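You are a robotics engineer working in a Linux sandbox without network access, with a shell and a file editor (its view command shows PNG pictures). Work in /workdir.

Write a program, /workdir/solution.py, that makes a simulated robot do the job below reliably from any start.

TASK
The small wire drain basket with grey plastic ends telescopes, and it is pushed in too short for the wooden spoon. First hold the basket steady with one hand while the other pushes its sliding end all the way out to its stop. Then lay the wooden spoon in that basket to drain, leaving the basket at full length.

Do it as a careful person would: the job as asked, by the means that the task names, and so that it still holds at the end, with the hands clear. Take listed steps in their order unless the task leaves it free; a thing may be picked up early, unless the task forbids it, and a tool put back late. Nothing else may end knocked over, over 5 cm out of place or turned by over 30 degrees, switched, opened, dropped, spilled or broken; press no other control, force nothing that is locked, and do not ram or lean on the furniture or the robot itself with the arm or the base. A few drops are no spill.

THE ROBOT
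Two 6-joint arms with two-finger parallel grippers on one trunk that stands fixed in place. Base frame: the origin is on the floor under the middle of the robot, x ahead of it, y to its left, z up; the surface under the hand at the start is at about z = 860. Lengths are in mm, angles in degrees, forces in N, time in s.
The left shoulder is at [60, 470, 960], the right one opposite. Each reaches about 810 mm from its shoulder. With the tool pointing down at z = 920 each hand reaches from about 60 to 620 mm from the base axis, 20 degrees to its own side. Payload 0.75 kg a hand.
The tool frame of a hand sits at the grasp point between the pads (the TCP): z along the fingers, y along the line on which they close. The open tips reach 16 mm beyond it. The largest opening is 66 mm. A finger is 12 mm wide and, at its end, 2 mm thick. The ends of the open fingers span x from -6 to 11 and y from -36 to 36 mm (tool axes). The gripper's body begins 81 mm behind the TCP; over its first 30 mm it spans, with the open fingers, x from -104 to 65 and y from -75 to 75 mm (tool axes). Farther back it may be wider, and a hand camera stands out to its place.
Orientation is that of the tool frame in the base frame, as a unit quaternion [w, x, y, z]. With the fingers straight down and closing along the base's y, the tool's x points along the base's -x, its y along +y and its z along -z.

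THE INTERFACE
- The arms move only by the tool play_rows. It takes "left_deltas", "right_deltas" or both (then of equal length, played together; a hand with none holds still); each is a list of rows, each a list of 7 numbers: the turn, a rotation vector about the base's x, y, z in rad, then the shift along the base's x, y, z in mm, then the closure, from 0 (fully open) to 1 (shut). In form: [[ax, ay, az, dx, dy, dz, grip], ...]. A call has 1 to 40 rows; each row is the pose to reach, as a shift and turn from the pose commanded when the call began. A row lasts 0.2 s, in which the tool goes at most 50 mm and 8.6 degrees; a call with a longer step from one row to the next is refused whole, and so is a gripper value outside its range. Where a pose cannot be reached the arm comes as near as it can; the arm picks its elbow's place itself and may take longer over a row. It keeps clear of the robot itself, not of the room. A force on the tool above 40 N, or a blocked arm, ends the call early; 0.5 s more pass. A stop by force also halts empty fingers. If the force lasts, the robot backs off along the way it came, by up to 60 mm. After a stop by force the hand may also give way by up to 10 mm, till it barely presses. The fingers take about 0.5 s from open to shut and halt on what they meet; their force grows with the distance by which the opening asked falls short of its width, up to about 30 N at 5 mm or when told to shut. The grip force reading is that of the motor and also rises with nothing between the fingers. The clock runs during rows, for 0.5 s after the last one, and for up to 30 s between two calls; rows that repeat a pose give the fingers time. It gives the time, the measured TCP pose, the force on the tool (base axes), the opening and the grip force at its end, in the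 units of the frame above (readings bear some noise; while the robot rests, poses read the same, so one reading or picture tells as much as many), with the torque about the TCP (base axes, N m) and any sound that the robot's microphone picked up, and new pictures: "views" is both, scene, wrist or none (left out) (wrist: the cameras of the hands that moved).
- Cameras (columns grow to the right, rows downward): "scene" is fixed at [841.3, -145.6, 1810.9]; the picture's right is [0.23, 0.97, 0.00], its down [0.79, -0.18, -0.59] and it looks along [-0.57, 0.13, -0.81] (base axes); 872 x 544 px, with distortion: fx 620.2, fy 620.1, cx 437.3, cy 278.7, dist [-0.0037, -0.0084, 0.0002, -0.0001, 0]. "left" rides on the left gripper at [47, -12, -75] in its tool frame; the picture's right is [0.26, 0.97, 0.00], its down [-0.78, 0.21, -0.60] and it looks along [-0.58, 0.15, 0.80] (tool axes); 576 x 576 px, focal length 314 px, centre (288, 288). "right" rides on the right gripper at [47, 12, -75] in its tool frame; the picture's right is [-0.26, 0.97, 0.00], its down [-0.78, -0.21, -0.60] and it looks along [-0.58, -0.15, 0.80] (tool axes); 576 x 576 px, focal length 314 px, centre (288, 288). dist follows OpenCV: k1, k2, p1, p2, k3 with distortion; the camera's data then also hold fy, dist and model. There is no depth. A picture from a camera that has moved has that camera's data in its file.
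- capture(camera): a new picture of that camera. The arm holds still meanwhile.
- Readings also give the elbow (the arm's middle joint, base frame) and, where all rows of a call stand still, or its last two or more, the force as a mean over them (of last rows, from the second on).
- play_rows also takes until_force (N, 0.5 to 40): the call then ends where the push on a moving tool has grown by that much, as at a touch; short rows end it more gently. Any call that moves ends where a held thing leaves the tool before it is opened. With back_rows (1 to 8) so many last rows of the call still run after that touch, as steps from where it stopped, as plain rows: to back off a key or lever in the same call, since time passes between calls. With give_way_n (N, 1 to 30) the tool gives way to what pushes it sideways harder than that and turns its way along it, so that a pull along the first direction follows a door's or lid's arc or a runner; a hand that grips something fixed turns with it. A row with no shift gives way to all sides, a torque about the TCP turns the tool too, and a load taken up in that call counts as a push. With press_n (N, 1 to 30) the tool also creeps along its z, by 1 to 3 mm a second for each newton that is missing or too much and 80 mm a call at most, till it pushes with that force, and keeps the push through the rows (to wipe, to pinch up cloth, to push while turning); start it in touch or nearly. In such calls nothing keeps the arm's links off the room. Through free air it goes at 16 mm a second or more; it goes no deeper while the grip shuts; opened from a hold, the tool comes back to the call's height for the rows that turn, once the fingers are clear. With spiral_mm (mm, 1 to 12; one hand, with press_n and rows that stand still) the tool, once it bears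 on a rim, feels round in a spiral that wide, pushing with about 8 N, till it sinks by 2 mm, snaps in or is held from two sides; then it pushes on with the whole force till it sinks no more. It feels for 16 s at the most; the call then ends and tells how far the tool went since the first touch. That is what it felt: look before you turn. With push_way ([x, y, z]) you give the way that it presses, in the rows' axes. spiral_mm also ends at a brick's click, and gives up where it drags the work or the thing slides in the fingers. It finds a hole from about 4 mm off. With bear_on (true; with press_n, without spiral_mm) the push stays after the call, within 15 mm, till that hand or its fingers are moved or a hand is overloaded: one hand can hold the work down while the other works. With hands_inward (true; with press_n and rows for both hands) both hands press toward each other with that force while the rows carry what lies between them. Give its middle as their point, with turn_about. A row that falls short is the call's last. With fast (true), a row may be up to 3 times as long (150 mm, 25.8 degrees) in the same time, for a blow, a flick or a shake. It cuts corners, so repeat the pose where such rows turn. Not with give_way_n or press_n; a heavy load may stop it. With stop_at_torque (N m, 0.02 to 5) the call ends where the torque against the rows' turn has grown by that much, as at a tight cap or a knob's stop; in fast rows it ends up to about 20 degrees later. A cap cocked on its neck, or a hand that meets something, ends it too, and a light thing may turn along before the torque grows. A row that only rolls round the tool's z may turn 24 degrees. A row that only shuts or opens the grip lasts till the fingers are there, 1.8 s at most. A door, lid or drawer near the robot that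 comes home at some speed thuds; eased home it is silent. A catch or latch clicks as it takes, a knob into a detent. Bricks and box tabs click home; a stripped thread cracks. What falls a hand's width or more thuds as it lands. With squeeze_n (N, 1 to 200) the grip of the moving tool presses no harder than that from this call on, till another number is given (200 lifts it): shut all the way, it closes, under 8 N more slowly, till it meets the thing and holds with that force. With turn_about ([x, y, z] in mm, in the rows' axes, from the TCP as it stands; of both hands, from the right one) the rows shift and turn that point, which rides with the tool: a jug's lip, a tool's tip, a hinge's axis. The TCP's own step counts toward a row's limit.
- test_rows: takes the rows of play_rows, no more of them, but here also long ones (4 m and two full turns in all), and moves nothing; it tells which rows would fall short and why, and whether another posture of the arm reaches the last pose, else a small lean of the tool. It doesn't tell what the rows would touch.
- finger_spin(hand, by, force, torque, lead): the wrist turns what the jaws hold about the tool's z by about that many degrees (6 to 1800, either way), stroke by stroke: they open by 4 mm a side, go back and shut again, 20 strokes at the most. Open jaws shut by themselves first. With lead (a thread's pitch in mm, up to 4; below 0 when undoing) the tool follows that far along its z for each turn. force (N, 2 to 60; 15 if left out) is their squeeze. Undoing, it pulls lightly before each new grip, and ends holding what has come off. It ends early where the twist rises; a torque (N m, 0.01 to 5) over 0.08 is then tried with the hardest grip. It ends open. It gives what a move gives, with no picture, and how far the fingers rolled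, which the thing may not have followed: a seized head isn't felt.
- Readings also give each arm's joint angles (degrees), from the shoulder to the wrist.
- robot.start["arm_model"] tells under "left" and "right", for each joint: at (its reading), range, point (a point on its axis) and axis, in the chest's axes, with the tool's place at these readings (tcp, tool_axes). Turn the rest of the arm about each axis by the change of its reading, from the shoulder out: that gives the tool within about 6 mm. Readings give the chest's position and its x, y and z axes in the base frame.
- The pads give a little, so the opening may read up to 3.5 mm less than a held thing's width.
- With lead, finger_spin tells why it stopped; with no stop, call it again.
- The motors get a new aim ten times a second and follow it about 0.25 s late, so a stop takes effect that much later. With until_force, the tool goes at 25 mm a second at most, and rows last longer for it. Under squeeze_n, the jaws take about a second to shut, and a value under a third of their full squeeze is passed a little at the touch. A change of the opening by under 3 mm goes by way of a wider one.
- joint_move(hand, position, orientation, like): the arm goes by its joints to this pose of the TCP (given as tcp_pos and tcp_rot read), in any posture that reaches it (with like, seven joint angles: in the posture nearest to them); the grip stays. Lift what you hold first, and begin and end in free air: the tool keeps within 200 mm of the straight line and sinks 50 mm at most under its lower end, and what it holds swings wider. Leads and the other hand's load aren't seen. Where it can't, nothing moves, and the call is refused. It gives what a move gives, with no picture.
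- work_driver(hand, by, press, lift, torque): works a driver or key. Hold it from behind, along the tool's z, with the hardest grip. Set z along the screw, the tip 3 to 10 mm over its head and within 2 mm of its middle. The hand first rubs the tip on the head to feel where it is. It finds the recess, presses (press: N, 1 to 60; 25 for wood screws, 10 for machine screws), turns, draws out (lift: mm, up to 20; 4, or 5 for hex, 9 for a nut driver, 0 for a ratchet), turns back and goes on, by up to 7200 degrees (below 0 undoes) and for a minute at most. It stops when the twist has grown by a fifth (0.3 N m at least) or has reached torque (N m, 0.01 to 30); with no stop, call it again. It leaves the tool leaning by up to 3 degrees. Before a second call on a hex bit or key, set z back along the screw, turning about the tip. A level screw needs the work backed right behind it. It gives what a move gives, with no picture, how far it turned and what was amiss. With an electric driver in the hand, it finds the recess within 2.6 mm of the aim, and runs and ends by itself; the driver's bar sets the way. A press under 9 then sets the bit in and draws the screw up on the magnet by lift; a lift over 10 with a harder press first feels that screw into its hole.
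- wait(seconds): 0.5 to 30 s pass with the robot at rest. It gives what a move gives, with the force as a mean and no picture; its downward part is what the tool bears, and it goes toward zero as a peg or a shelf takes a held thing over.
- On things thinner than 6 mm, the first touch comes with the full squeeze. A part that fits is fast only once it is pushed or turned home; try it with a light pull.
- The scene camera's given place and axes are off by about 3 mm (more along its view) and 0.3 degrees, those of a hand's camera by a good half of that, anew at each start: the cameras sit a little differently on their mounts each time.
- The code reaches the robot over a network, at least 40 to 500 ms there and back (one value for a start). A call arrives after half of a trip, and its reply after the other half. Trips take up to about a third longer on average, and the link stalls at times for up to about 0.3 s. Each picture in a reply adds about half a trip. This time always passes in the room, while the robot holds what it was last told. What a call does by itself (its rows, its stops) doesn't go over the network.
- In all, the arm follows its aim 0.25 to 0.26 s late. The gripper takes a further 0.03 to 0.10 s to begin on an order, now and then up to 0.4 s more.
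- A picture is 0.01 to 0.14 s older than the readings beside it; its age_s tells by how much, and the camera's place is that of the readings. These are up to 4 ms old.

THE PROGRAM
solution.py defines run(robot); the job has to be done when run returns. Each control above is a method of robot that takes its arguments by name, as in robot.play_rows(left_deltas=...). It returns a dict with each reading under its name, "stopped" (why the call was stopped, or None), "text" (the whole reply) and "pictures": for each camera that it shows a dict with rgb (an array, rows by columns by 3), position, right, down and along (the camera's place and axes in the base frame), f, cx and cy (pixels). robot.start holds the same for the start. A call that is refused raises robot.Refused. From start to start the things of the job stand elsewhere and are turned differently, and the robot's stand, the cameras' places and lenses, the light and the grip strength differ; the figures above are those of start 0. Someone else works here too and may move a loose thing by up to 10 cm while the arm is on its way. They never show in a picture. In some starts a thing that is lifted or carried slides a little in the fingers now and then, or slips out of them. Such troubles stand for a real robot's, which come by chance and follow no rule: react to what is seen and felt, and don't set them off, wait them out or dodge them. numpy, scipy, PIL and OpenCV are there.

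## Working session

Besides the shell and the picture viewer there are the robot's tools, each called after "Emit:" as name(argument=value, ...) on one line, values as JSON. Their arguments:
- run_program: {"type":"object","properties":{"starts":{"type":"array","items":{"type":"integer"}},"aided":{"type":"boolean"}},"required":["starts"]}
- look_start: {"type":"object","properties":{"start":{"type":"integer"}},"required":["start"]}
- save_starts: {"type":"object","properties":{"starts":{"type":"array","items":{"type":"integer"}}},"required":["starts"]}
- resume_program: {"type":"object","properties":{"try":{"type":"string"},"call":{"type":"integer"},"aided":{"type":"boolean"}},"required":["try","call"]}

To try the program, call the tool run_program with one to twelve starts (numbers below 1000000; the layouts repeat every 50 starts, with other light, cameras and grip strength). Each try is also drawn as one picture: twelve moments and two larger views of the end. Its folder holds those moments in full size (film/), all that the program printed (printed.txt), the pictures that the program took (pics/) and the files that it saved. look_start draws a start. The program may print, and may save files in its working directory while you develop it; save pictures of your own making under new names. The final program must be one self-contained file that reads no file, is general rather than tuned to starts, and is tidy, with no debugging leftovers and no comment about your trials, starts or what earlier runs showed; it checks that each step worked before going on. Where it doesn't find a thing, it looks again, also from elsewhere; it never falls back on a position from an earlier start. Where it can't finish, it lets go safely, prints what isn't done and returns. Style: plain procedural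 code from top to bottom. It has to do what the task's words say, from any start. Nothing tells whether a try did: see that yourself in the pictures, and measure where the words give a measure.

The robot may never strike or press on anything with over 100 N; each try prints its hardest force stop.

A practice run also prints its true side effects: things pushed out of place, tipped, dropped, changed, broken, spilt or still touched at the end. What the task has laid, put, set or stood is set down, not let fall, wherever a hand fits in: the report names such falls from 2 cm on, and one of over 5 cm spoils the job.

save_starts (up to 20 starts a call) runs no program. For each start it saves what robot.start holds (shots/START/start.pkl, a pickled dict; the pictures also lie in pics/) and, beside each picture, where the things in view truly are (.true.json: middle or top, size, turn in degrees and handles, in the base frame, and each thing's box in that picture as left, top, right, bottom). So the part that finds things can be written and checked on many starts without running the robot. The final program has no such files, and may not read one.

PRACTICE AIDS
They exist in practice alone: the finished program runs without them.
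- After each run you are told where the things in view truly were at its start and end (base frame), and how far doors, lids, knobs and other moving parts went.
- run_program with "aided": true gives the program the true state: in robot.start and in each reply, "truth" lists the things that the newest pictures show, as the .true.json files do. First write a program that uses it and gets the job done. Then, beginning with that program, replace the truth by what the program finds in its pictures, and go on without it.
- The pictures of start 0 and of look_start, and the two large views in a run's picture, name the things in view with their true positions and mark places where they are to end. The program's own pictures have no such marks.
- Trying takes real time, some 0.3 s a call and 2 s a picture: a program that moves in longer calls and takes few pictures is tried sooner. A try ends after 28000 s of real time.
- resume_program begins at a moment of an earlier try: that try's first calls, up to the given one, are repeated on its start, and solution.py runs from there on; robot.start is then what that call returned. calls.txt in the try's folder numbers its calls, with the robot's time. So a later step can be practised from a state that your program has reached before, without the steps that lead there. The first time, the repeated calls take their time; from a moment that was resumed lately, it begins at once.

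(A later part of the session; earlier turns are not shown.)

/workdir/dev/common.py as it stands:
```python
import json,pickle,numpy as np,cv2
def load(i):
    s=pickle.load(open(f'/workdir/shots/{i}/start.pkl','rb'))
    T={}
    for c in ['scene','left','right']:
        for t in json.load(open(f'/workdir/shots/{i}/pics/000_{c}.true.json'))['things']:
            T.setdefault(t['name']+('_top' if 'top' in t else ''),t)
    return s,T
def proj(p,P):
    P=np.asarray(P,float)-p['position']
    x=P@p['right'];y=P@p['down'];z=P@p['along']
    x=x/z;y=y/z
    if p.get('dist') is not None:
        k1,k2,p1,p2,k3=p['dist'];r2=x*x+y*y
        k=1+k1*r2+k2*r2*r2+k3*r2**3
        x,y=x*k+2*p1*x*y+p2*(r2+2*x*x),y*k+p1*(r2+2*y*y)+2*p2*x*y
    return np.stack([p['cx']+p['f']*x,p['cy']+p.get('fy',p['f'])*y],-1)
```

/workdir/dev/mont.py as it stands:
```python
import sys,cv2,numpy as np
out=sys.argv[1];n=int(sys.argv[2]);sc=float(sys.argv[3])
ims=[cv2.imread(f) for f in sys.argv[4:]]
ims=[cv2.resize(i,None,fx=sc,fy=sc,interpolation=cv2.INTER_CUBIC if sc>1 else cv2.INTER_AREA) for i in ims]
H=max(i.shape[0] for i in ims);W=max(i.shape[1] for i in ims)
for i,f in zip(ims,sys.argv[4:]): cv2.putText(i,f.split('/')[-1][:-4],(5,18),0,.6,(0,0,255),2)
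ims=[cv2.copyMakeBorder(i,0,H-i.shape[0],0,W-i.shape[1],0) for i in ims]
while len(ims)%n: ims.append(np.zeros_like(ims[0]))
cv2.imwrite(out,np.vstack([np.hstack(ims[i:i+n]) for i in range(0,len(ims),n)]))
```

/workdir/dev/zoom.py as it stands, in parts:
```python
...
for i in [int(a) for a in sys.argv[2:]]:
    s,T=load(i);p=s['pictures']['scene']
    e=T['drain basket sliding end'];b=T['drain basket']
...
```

View /workdir/dev/z.png

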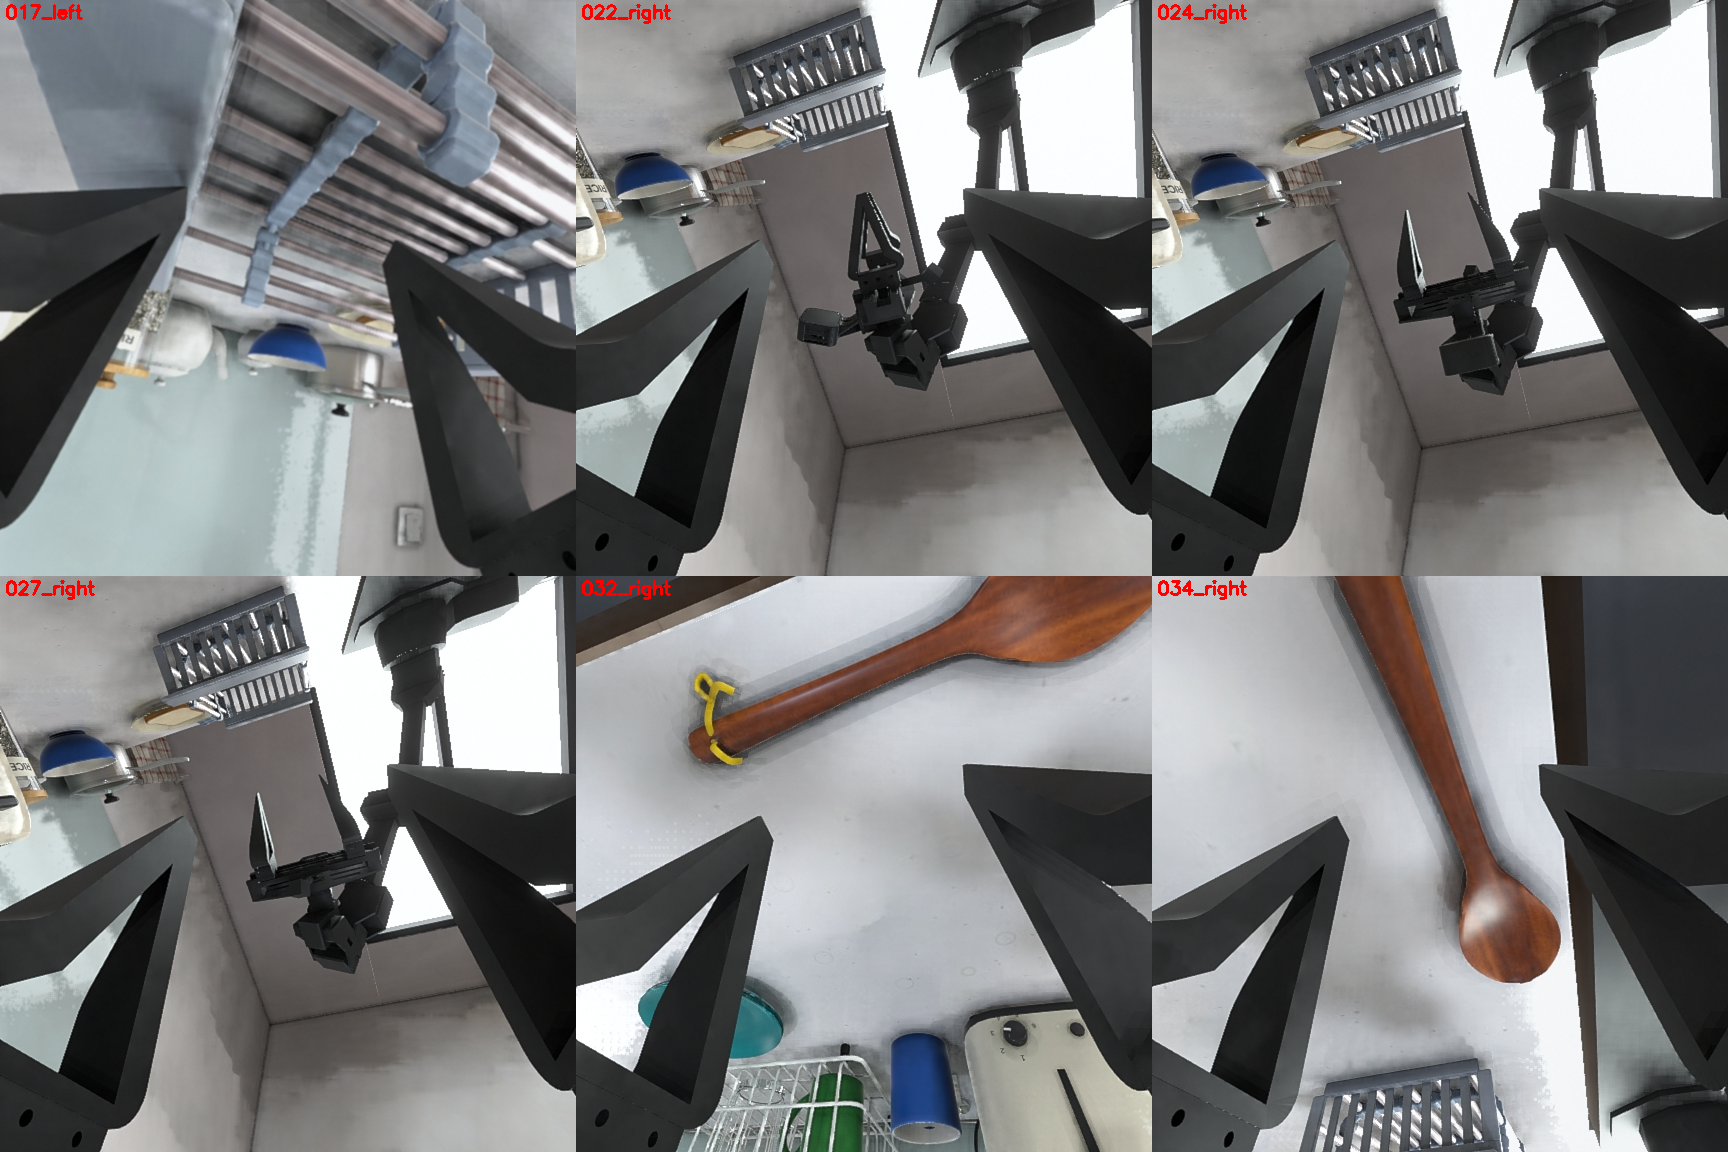

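```bash
cd /workdir; cat >> dev/common.py <<'E'
def bpose(T):
    e=T['drain basket sliding end'];b=T['drain basket']
    d=np.array(e['handles'][0])-np.array(b['centre'])
    y=np.mean([np.arctan2(d[1],d[0])*1, np.arctan2(d[1],d[0])+((np.radians(b['yaw'])-np.arctan2(d[1],d[0])+np.pi)%(2*np.pi)-np.pi)])
    return np.array([b['centre'][0],b['centre'][1],y])
def bworld(pose,P,z0=860):
    P=np.asarray(P,float);c,s=np.cos(pose[2]),np.sin(pose[2])
    return np.stack([pose[0]+c*P[...,0]-s*P[...,1],pose[1]+s*P[...,0]+c*P[...,1],z0+P[...,2]],-1)
E
cat > dev/rect.py <<'E'
import sys; sys.path.insert(0,'dev')
from common import *
S=[load(i) for i in range(40)]
def avg(P,cond=lambda p,pose:True):
    L=[]
    for s,T in S:
        p=s['pictures']['scene'];pose=bpose(T)
        if not cond(p,pose): continue
        uv=proj(p,bworld(pose,P)).astype(np.float32)
        L.append(cv2.remap(p['rgb'][:,:,::-1].copy(),uv[...,0],uv[...,1],cv2.INTER_CUBIC))
    return np.clip((np.mean(L,0)-60)*1.8,0,255).astype(np.uint8)
k=2.4
def grid(im,a0,b0,flip=False):
    for a in range(-140,221,20):
        x=int((a-a0)*k)
        if 0<=x<im.shape[1]: cv2.line(im,(x,0),(x,8),(0,0,255),1);cv2.putText(im,str(a),(x-12,20),0,.35,(0,0,255),1)
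    for b in range(-120,121,20):
        y=int((b-b0)*k) if not flip else int((b0-b)*k)
        if 0<=y<im.shape[0]: cv2.line(im,(0,y),(8,y),(0,0,255),1);cv2.putText(im,str(b),(10,y+4),0,.35,(0,0,255),1)
    return im
U,V=np.meshgrid(np.arange(-140,220,1/k),np.arange(-115,115,1/k))
a=grid(avg(np.stack([U,V,U*0+80],-1)),-140,-115);b=grid(avg(np.stack([U,V,U*0+9],-1)),-140,-115)
U,Z=np.meshgrid(np.arange(-140,220,1/k),np.arange(110,-15,-1/k))
def side(sg):
    def f(p,pose):
        d=p['position'][:2]-pose[:2]
        return sg*(-np.sin(pose[2])*d[0]+np.cos(pose[2])*d[1])>350
    return f
c=grid(avg(np.stack([U,U*0+88,Z],-1),side(1)),-140,110,True);d=grid(avg(np.stack([U,U*0-88,Z],-1),side(-1)),-140,110,True)
cv2.imwrite('dev/z.png',np.vstack([np.hstack([a,b]),np.hstack([c,d])]))
E
python3 dev/rect.py
```

```text
(no output)
```

View /workdir/dev/z.png

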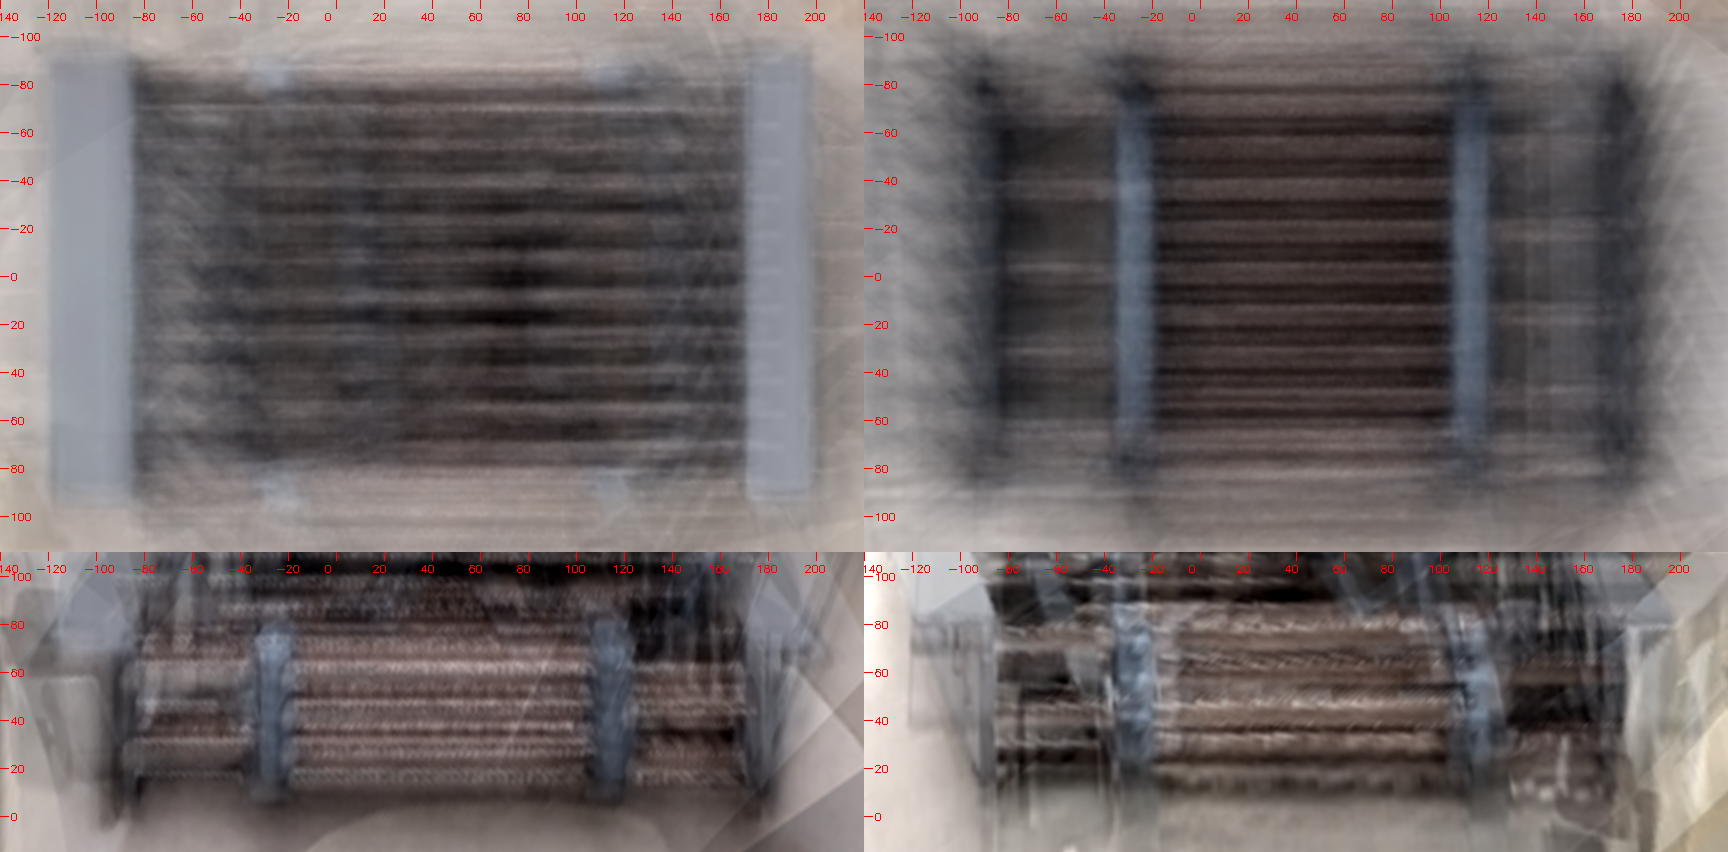

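```bash
cd /workdir; cat > dev/blue.py <<'E'
import sys; sys.path.insert(0,'dev')
from common import *
ims=[]
for i in range(40):
    s,T=load(i);p=s['pictures']['scene']
    e=T['drain basket sliding end'];b=T['drain basket']
    c=np.array(b['centre'])+37*np.array(e['axis'])
    u=proj(p,c).astype(int)
    f=cv2.GaussianBlur(p['rgb'].astype(np.float32),(0,0),0.8)+8
    bl=np.log(f[...,2]/f[...,0])
    k=np.linalg.norm(c-p['position'])/p['f']/1.75
    M=np.array([[k,0,-k*u[0]+110],[0,k,-k*u[1]+100]],float)
    im=cv2.warpAffine(bl,M,(220,200))
    im=np.clip(110+(im-np.median(im))*600,0,255).astype(np.uint8)
    cv2.putText(im,str(i),(3,15),0,.5,255,2)
    ims.append(im)
cv2.imwrite('dev/z.png',np.vstack([np.hstack(ims[i:i+8]) for i in range(0,len(ims),8)]))
E
python3 dev/blue.py
```

```text
(no output)
```

View /workdir/dev/z.png

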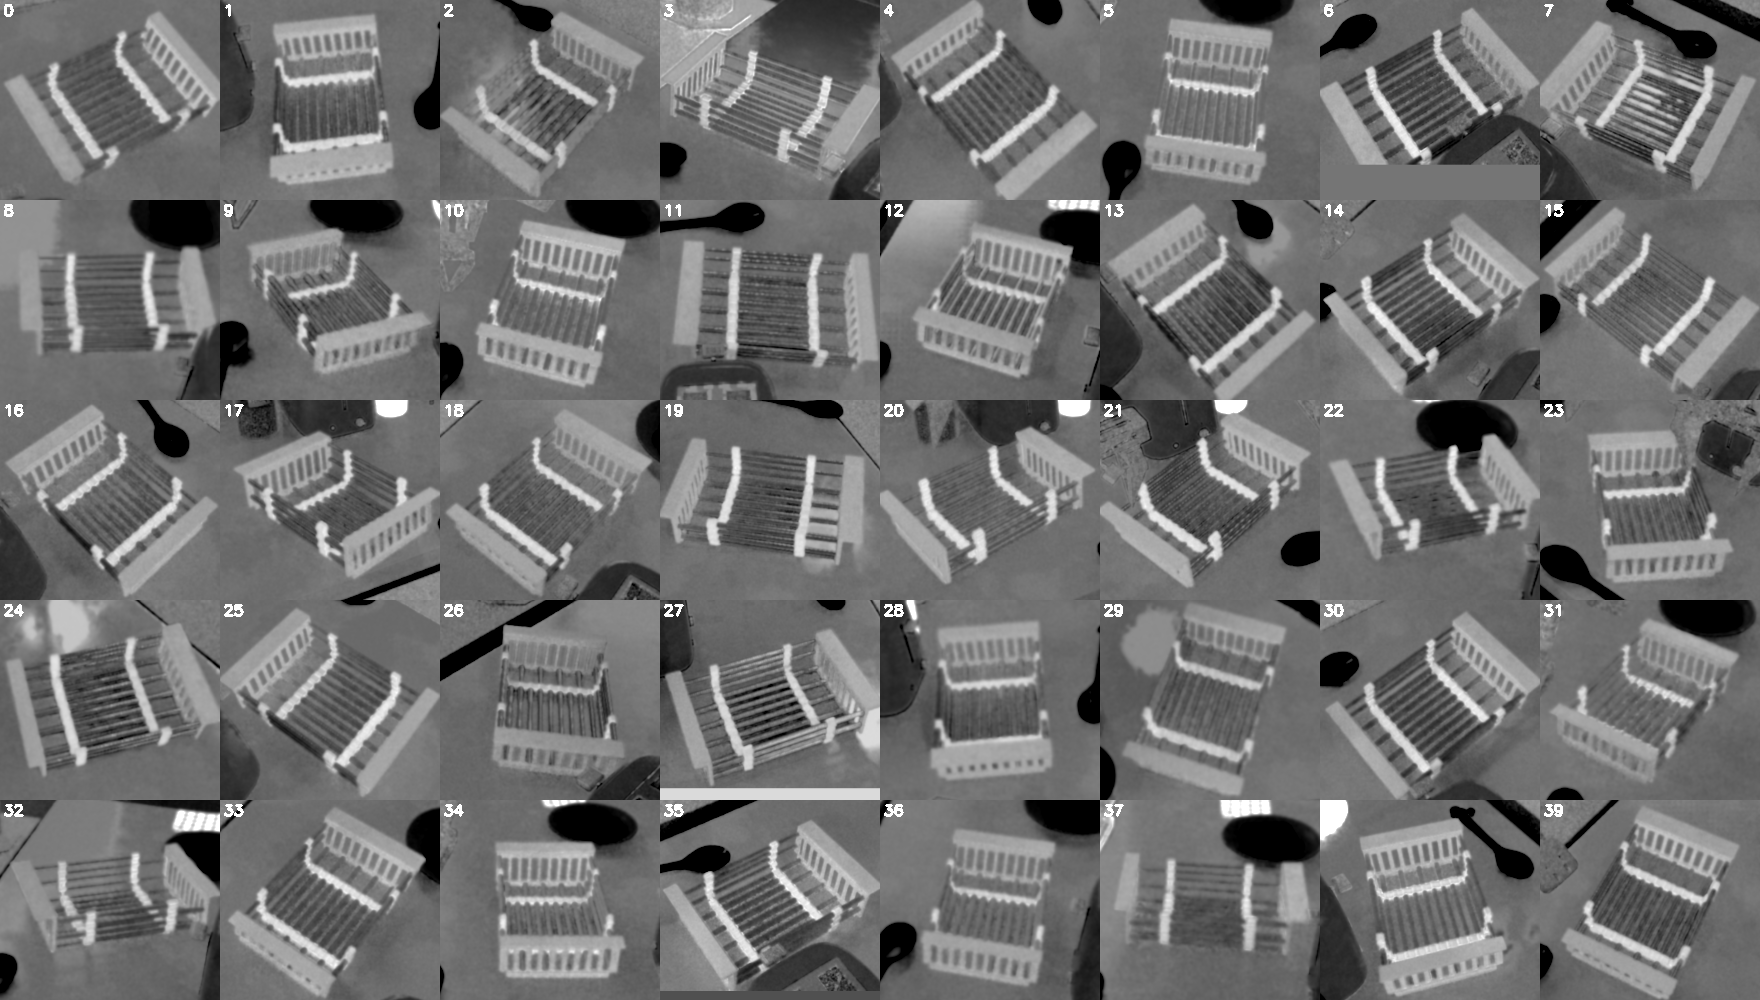

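```bash
cd /workdir; cat > dev/rect2.py <<'E'
import sys; sys.path.insert(0,'dev')
from common import *
S=[load(i) for i in range(40)]
k=3
V,Z=np.meshgrid(np.arange(-110,110,1/k),np.arange(100,-15,-1/k))
out=[]
for u,sg in((-85,1),(171,-1),(-90,-1),(176,1)):
    sc=[]
    for i,(s,T) in enumerate(S):
        p=s['pictures']['scene'];pose=bpose(T)
        d=p['position']-bworld(pose,[u,0,40]);dist=np.linalg.norm(d);d/=dist
        sc.append(sg*(d[0]*np.cos(pose[2])+d[1]*np.sin(pose[2]))*p['f']/dist)
    row=[]
    for i in np.argsort(sc)[::-1][:2]:
        s,T=S[i];p=s['pictures']['scene'];pose=bpose(T)
        uv=proj(p,bworld(pose,np.stack([V*0+u,V,Z],-1))).astype(np.float32)
        im=cv2.remap(p['rgb'][:,:,::-1].copy(),uv[...,0],uv[...,1],cv2.INTER_CUBIC)
        for a in range(-100,101,20):
            x=int((a+110)*k);cv2.line(im,(x,0),(x,8),(0,0,255),1);cv2.putText(im,str(a),(x-12,20),0,.35,(0,0,255),1)
        for b in range(0,100,20):
            y=int((100-b)*k);cv2.line(im,(0,y),(8,y),(0,0,255),1);cv2.putText(im,str(b),(10,y+4),0,.35,(0,0,255),1)
        cv2.putText(im,f'{i} u={u}',(40,335),0,.5,(0,0,255),1)
        row.append(im)
    out.append(np.hstack(row))
cv2.imwrite('dev/z.png',np.vstack(out))
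E
python3 dev/rect2.py
```

```text
(no output)
```

View /workdir/dev/z.png

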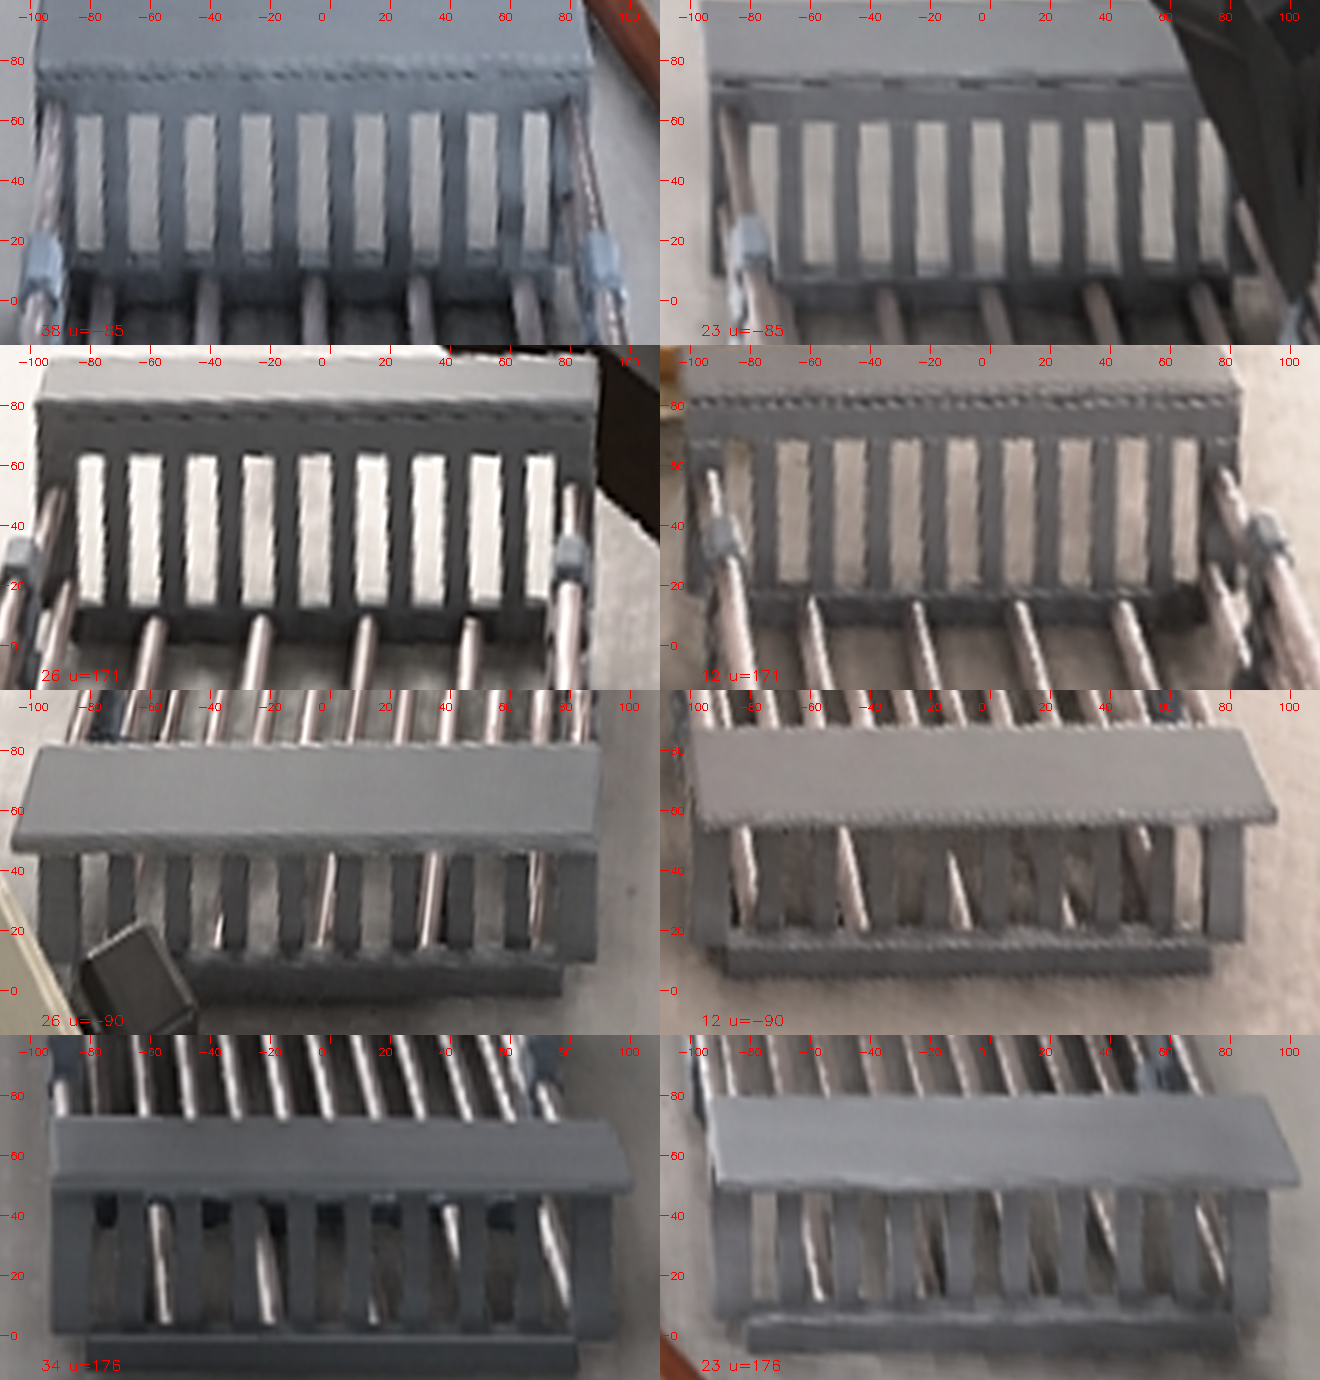

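```bash
cd /workdir; cat > dev/model.py <<'E'
import numpy as np,cv2
from scipy.spatial.transform import Rotation as Rot
PAR=dict(f0=-121,f1=-85,s0=171,s1=198,top=81,th=3.5,hw=94,wt=6,band=63,foot=11,fw=81,pitch=19,slot=11,post=79,pw=93,pz=9,
 c0=-27,c1=113,cw=15,cb=13,cbw=76,cv0=80,cv1=93,cz0=16,cz1=78,rv=86,rz=70,rdz=15,rb=6.5,rp=17.5,rr=3.2,lc=1.7,lr=-0.1)
def pieces(p=PAR):
    L=[]
    def box(part,level,u0,u1,v0,v1,z0,z1,n=1):
        for a,b in zip(np.linspace(v0,v1,n+1),np.linspace(v0,v1,n+1)[1:]):
            L.append((part,level,u0,u1,a,b,z0,z1))
    for part,face,out,sg in((0,p['f1'],p['f0'],-1),(1,p['s0'],p['s1'],1)):
        back=face+sg*p['wt']
        box(part,1,face,out,-p['hw'],p['hw'],p['top']-p['th'],p['top'],4)
        box(part,1,face,back,-p['pw'],p['pw'],p['band'],p['top']-p['th'],4)
        box(part,1,face,back,-p['fw'],p['fw'],0,p['foot'],4)
        for k in range(8):
            c=(k-3.5)*p['pitch'];w=(p['pitch']-p['slot'])/2
            box(part,1,face,back,c-w,c+w,p['foot'],p['band'])
        for s in(-1,1): box(part,1,face,back,s*p['post'],s*p['pw'],p['pz'],p['band'])
    for part,c in((1,p['c0']),(0,p['c1'])):
        a,b=c-p['cw']/2,c+p['cw']/2
        box(part,p['lc'],a,b,-p['cbw'],p['cbw'],0,p['cb'],4)
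        for s in(-1,1): box(part,p['lc'],a,b,s*p['cv0'],s*p['cv1'],p['cz0'],p['cz1'])
    rods=[(k%2,(k-4)*p['rp'],p['rb']) for k in range(9)]+[(k%2,s*p['rv'],p['rz']-k*p['rdz']) for k in range(4) for s in(-1,1)]
    return L,rods
CORN=np.array([[i,j,k] for i in(0,1) for j in(0,1) for k in(0,1)])
def solid(slide,p=PAR):
    L,rods=pieces(p)
    B=[(l,u0+q*slide,u1+q*slide,v0,v1,z0,z1) for q,l,u0,u1,v0,v1,z0,z1 in L]
    h=p['cw']/2;r=p['rr']
    spans=[(p['f1'],p['c0']-h+slide,(0,)),(p['c0']+h+slide,p['c1']-h,(0,1)),(p['c1']+h,p['s0']+slide,(1,))]
    for a,b,parts in spans:
        for q,v,z in rods:
            if q in parts: B.append((p['lr'],a,b,v-r,v+r,z-r,z+r))
    B=np.array(B)
    return B[:,0],B[:,1:].reshape(-1,3,2)
def render(level,B,R,t,K,shape):
    """R,t: basket to camera. K=(fx,fy,cx,cy)"""
    eye=-R.T@t
    lo,hi=B.min(2),B.max(2)
    gap=np.abs(np.clip(eye,lo,hi)-eye)
    order=np.lexsort((-gap[:,1]-gap[:,2],-np.round(gap[:,0],1)))
    V=np.stack([B[:,k,CORN[:,k]] for k in range(3)],-1)@R.T+t
    z=np.maximum(V[...,2],3)
    uv=np.stack([V[...,0]/z*K[0]+K[2],V[...,1]/z*K[1]+K[3]],-1)
    ok=(V[...,2].min(1)>3)&(uv.max(1)>0).all(1)&(uv.min(1)<shape[::-1]).all(1)
    uv=np.round((uv*3+1)*16).astype(np.int32)
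    im=np.full((shape[0]*3,shape[1]*3),40,np.uint8)
    for i in order[ok[order]]:
        cv2.fillConvexPoly(im,cv2.convexHull(uv[i]),int(40+100*level[i]),8,4)
    return (cv2.resize(im,shape[::-1],interpolation=cv2.INTER_AREA).astype(np.float32)-40)/100
def blueness(pic):
    rgb=pic['rgb'].astype(np.float32)
    if pic.get('dist') is not None:
        rgb=cv2.undistort(rgb,np.array([[pic['f'],0,pic['cx']],[0,pic.get('fy',pic['f']),pic['cy']],[0,0,1]]),np.asarray(pic['dist'],float))
    f=cv2.GaussianBlur(rgb,(0,0),0.6)+8
    return np.log(f[...,2]/f[...,0]),f.max(2)-8
E
cat > dev/fit0.py <<'E'
import sys; sys.path.insert(0,'dev')
from common import *
from model import *
import time
def camR(p):
    R=np.array([p['right'],p['down'],p['along']]);u,_,v=np.linalg.svd(R);return u@v
def view(pic,R,t,hand):
    bl,val=blueness(pic)
    K=np.array([pic['f'],pic.get('fy',pic['f']),pic['cx']-.5,pic['cy']-.5])
    ok=(val>25).astype(np.float32)
    if hand:
        m=np.ones(bl.shape,np.uint8)
        polys=[np.array([[0,185],[192,182],[192,220],[20,530],[0,535]]),np.array([[396,236],[378,262],[440,576],[576,576],[576,312]])]
        if hand=='right': polys=[np.c_[576-q[:,0],q[:,1]] for q in polys]
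        for q in polys: cv2.fillPoly(m,[q],0)
        ok*=m
        bl=cv2.resize(bl,None,fx=.5,fy=.5,interpolation=cv2.INTER_AREA);ok=cv2.resize(ok,None,fx=.5,fy=.5,interpolation=cv2.INTER_AREA)
        K=np.r_[K[:2]/2,(K[2:]+.5)/2-.5]
    else:
        C=np.array([[u,v,z] for u in(-140,220) for v in(-115,115) for z in(0,85)])@R.T+t
        uv=C[:,:2]/C[:,2:]*K[:2]+K[2:]
        a=np.clip(uv.min(0),0,bl.shape[::-1]).astype(int);b=np.clip(uv.max(0),0,bl.shape[::-1]).astype(int)
        bl=bl[a[1]:b[1],a[0]:b[0]];ok=ok[a[1]:b[1],a[0]:b[0]];K[2:]-=a
    bl=np.clip(bl-np.median(bl[ok>.5]),-.12,.3)
    return dict(bl=bl,ok=ok,K=K)
def band(im,ok,s):
    g=lambda x,s:cv2.GaussianBlur(x,(0,0),s)
    return g(im*ok,s)/(g(ok,s)+1e-3)-g(im*ok,4*s+3)/(g(ok,4*s+3)+1e-3)
def move(R,t,d,c):
    dR=Rot.from_rotvec(d[3:6]).as_matrix()
    return dR@R,dR@(t-c)+c+d[:3]
def fit(v,R,t,sol,levels=(6,3,1.5,.8),its=5,tr=0):
    for s in levels:
        I=band(v['bl'],v['ok'],s)
        for it in range(its):
            f=lambda R,t:band(render(*sol,R,t,v['K'],I.shape),v['ok'],s)
            c=R@np.array([40,0,40])+t
            M=f(R,t);mm=np.linalg.norm(c)/v['K'][0]*max(s*.4,.6)
            st=np.r_[mm,mm,mm*3,np.ones(3)*mm/100]
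            J=np.stack([(f(*move(R,t,np.eye(6)[k]*st[k],c))-f(*move(R,t,-np.eye(6)[k]*st[k],c)))/2 for k in range(6)],-1)
            w=v['ok']*(cv2.GaussianBlur(np.abs(M),(0,0),2*s)>.02)
            a=0.13
            for _ in range(3):
                r=I-a*M;ww=w/(1+(r/.025)**2);a=(ww*I*M).sum()/(ww*M*M).sum()
            Jf=J.reshape(-1,6)*a;H=(Jf*ww.reshape(-1,1)).T@Jf
            d=np.linalg.solve(H+np.eye(6)*np.trace(H)*(1e-2 if s>2 else 1e-3),Jf.T@(ww*r).ravel())
            R,t=move(R,t,np.clip(d*1.3,-4,4)*st,c)
    return R,t,(w*I*M).sum()/np.sqrt((w*I*I).sum()*(w*M*M).sum()),a
def start(pic,pose):
    Rb=Rot.from_euler('z',pose[2]).as_matrix();Rc=camR(pic)
    return Rc@Rb,Rc@(np.r_[pose[:2],860]-pic['position'])
if __name__=='__main__':
    sol=solid(0);D=[]
    for i in range(0,40,2):
        s,T=load(i);pic=s['pictures']['scene'];R,t=start(pic,bpose(T));v=view(pic,R,t,None)
        t0=time.time();R2,t2,n,a=fit(v,R,t,sol,(3,1.5,.8),3)
        print(i,np.round(t2-t,1),np.round(np.degrees(Rot.from_matrix(R2@R.T).as_rotvec()),1),round(n,3),round(a,3),round(time.time()-t0,1))
        D.append((v,R2,t2))
    log=pickle.load(open('runs/003_start0/log.pkl','rb'));pose=bpose(load(0)[1]);ims=[]
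    for h,p,Rr,r in log[:8]:
        if 'left' not in r['pictures']: continue
        pic=r['pictures']['left'];R,t=start(pic,pose);v=view(pic,R,t,'left')
        R2,t2,n,a=fit(v,R,t,sol,(10,6,3,1.5,.8),6)
        print(np.round(camR(pic).T@(t2-t),1),'eye',np.round(R.T@t-R2.T@t2,1),np.round(np.degrees(Rot.from_matrix(R2@R.T).as_rotvec()),1),round(n,3),round(a,3))
        D.append((v,R2,t2))
        ims.append(np.vstack([v['bl']/.13,render(*sol,R2,t2,v['K'],v['bl'].shape),(v['bl']/.13-render(*sol,R2,t2,v['K'],v['bl'].shape))*v['ok']]))
    cv2.imwrite('dev/z.png',np.clip(100+np.hstack(ims)*80,0,255).astype(np.uint8))
    pickle.dump(D,open('dev/D.pkl','wb'))
E
OMP_NUM_THREADS=1 python3 dev/fit0.py
```

```text
0 [ 4.5  2.4 15. ] [ 0.7  0.4 -0.4] 0.888 0.091 0.4
2 [-3.4 -0.1 15.2] [ 0.8  0.6 -0.4] 0.724 0.067 0.6
4 [1.9 0.6 8.4] [1.  0.4 0.6] 0.88 0.098 0.4
6 [-3.1  0.5 14.8] [ 0.8  0.3 -0.3] 0.765 0.099 0.7
8 [ 0.2  4.8 11.7] [ 0.1  0.3 -0.2] 0.86 0.096 0.2
10 [ 6.  -1.9  4.9] [ 0.6  0.1 -0. ] 0.857 0.095 0.4
12 [11.3  0.  15.7] [ 0.8 -0.2  0.3] 0.61 0.077 0.3
14 [ 3.3  3.5 10.3] [ 0.9  0.4 -0.2] 0.796 0.097 0.6
16 [-0.8 -7.   8.5] [ 1.3 -0.1  0.2] 0.837 0.089 0.6
18 [ 0.9 -1.6  5.9] [ 0.9  0.7 -0.1] 0.814 0.08 0.6
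20 [-0.7  2.4  6.3] [ 1.1 -0.   0.4] 0.835 0.096 0.5
22 [ 1.7 -4.1 13.1] [ 1.2  0.2 -0. ] 0.857 0.104 0.3
24 [0.8 3.2 6.6] [-1.2  1.2  0. ] 0.798 0.097 0.4
26 [5.6 3.3 5.9] [0.4 0.  0.3] 0.615 0.054 0.3
28 [ 1.   4.5 17.3] [0.6 0.2 0.1] 0.855 0.078 0.2
30 [7.2 9.9 8.3] [ 0.4  0.7 -0.3] 0.782 0.095 0.8
32 [ 0.9 -1.2 14.8] [ 0.6  0.2 -0.1] 0.779 0.085 0.3
34 [ 2.3 11.5 11.7] [-0.1  0.2  0.2] 0.832 0.088 0.2
36 [ 5.5  8.6 19.1] [0.2 0.3 0.2] 0.846 0.073 0.2
38 [-5.2  4.3  7.6] [ 0.6 -0.4 -0.1] 0.831 0.095 0.4
[-5.4 10.3 -4.7] eye [-2.9  4.3  1.2] [1.4 1.4 0.9] 0.891 0.105
[-4.   9.3 -3.2] eye [-5.4  3.8  0.6] [1.  1.2 0.7] 0.822 0.107
[-3.   8.9 -3.9] eye [2.5 2.7 6.6] [-3.   0.1  0. ] 0.688 0.105
[-45.3   3.9  26.2] eye [-32.4  72.7 -11.4] [-3.6 26.6 26.3] 0.082 0.054
[-9.5 38.1 -3.6] eye [ 37.  -47.2 -31.2] [17.3 16.5  0.5] 0.038 0.022
[-25.1 -12.8  -1.9] eye [ 30.7 -35.7  -1.3] [ 6.7  6.1 -2.1] 0.107 0.007
```

View /workdir/dev/z.png

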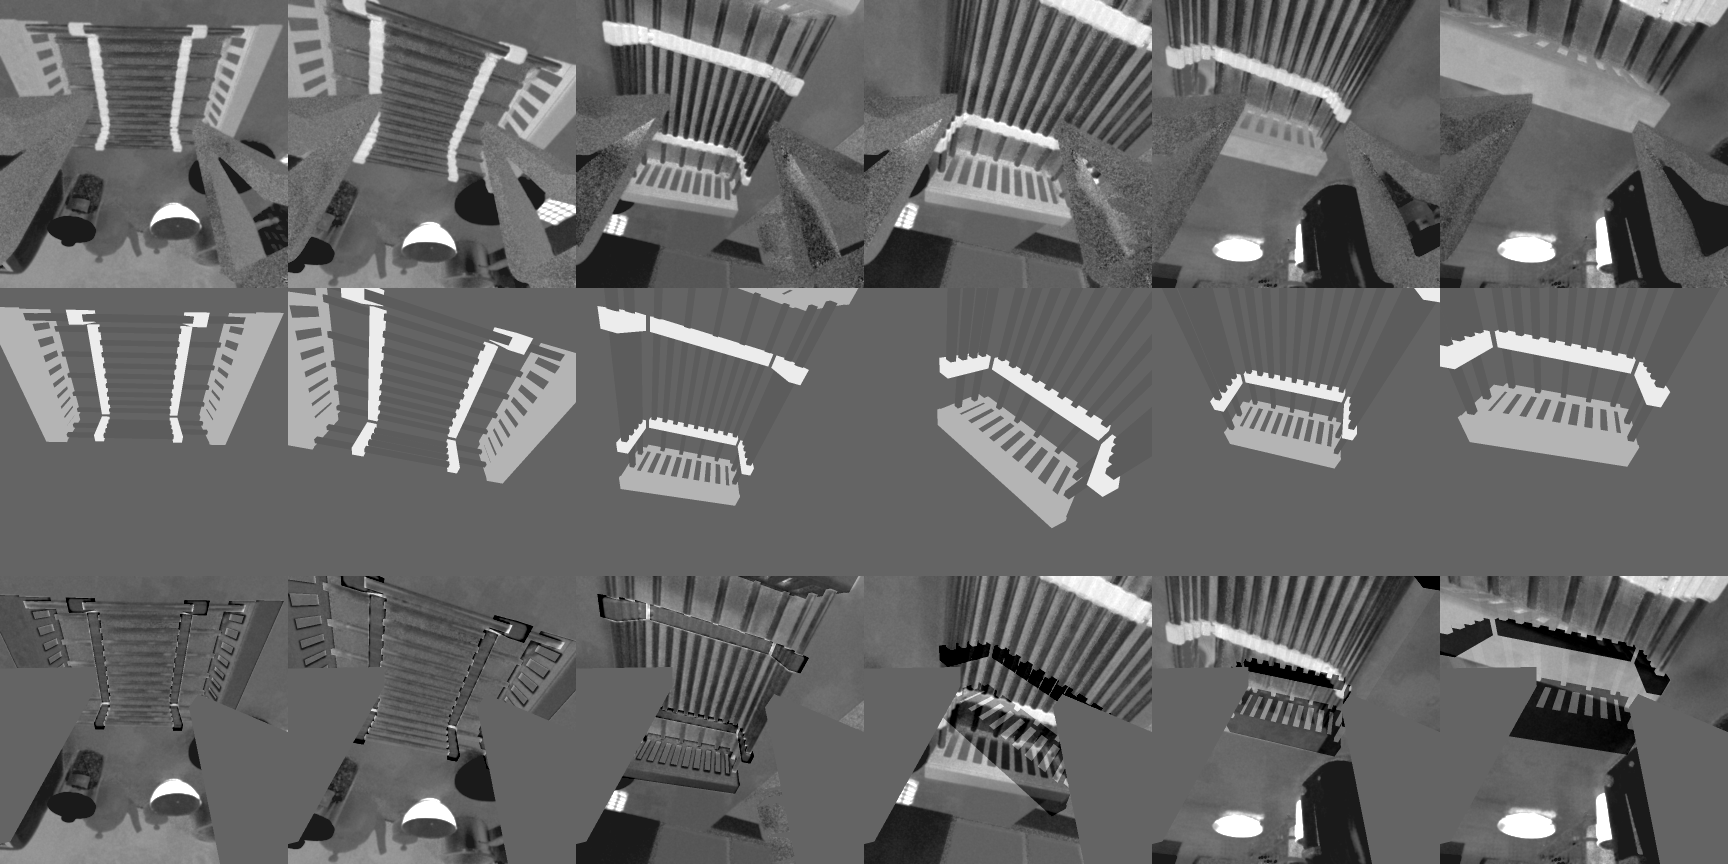

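```bash
cd /workdir; P=runs/003_start0/pics; python3 dev/mont.py dev/z.png 2 0.8 $P/003_scene.png $P/015_scene.png; python3 - <<'E'
import pickle
log=pickle.load(open('runs/003_start0/log.pkl','rb'))
for h,p,R,r in log[:9]:
    print(p,list(r['pictures']),r['left_tcp_pos'],[ (t['centre'],t.get('yaw')) for t in r.get('truth',[]) if t['name']=='drain basket' and 'centre' in t],[ (q['position'],q['age_s']) for q in r['pictures'].values()])
E
```

```text
Traceback (most recent call last):
  File "<stdin>", line 4, in <module>
KeyError: 'left_tcp_pos'
```

View /workdir/dev/z.png

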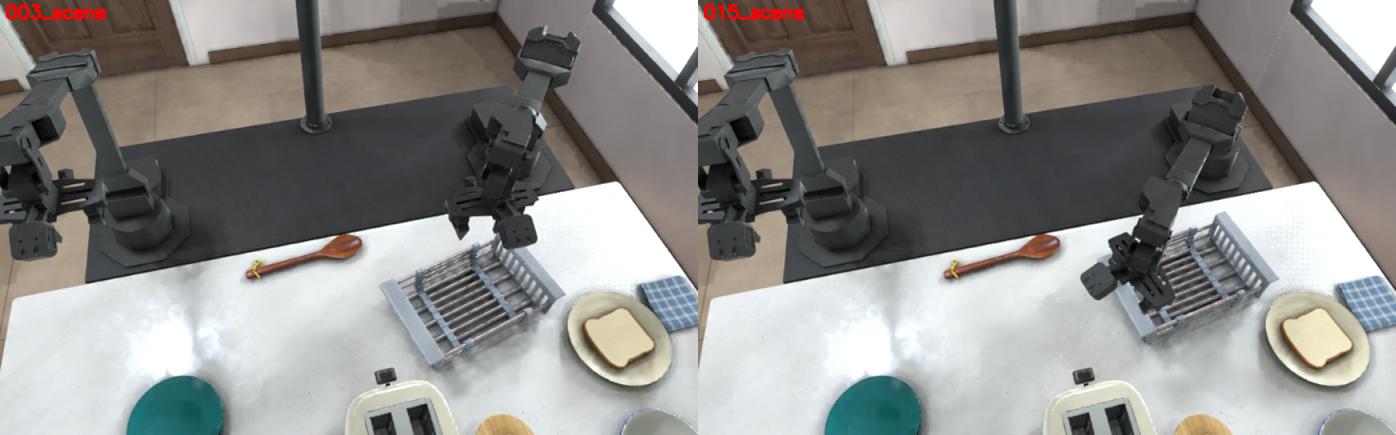

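```bash
cd /workdir; python3 - <<'E'
import pickle
log=pickle.load(open('runs/003_start0/log.pkl','rb'))
print(log[0][3].keys(), log[0][3]['text'])
for h,p,R,r in log[:10]:
    print(p,list(r['pictures']),[ (t['centre'],t.get('yaw')) for t in r.get('truth',[]) if t['name']=='drain basket' and 'centre' in t],[ (q['position'],q['age_s']) for q in r['pictures'].values()])
E
```

```text
dict_keys(['stopped', 'text', 'taken', 'truth', 'pictures']) taken
[400, 200, 1080] ['left'] [([451.0, 157.0, 900.0], 104.0)] [(array([ 352.3,  188.9, 1150.4]), 0.02)]
[400, 200, 1080] ['scene'] [([451.0, 157.0, 900.0], 104.0)] [(array([ 841.3, -145.6, 1810.9]), 0.106)]
[400, 200, 1020] ['left'] [([451.0, 157.0, 900.0], 104.0)] [(array([ 358.5,  176.1, 1091.9]), 0.047)]
[440, 150, 1020] ['left'] [([451.0, 157.0, 900.0], 104.0)] [(array([ 464.2,  108.9, 1088. ]), 0.047)]
[440, 270, 990] ['left'] [([412.0, 207.0, 900.0], 100.0)] [(array([ 465.8,  224.4, 1047.8]), 0.037)]
[440, 200, 1020] ['left'] [([412.0, 207.0, 900.0], 100.0)] [(array([ 416.2,  243.9, 1089.3]), 0.051)]
[460, 110, 990] ['left'] [([412.0, 207.0, 900.0], 100.0)] [(array([ 437. ,  154.6, 1058.6]), 0.044)]
[460, 110, 990] ['scene'] [([412.0, 207.0, 900.0], 100.0)] [(array([ 841.3, -145.6, 1810.9]), 0.073)]
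[330, 200, 960] ['left'] [([379.0, 243.0, 900.0], 91.0)] [(array([256.2, 165.6, 991.7]), 0.032)]
[350, 60, 1100] ['left'] [([379.0, 243.0, 900.0], 91.0)] [(array([ 304.4,   41.5, 1161. ]), 0.05)]
```

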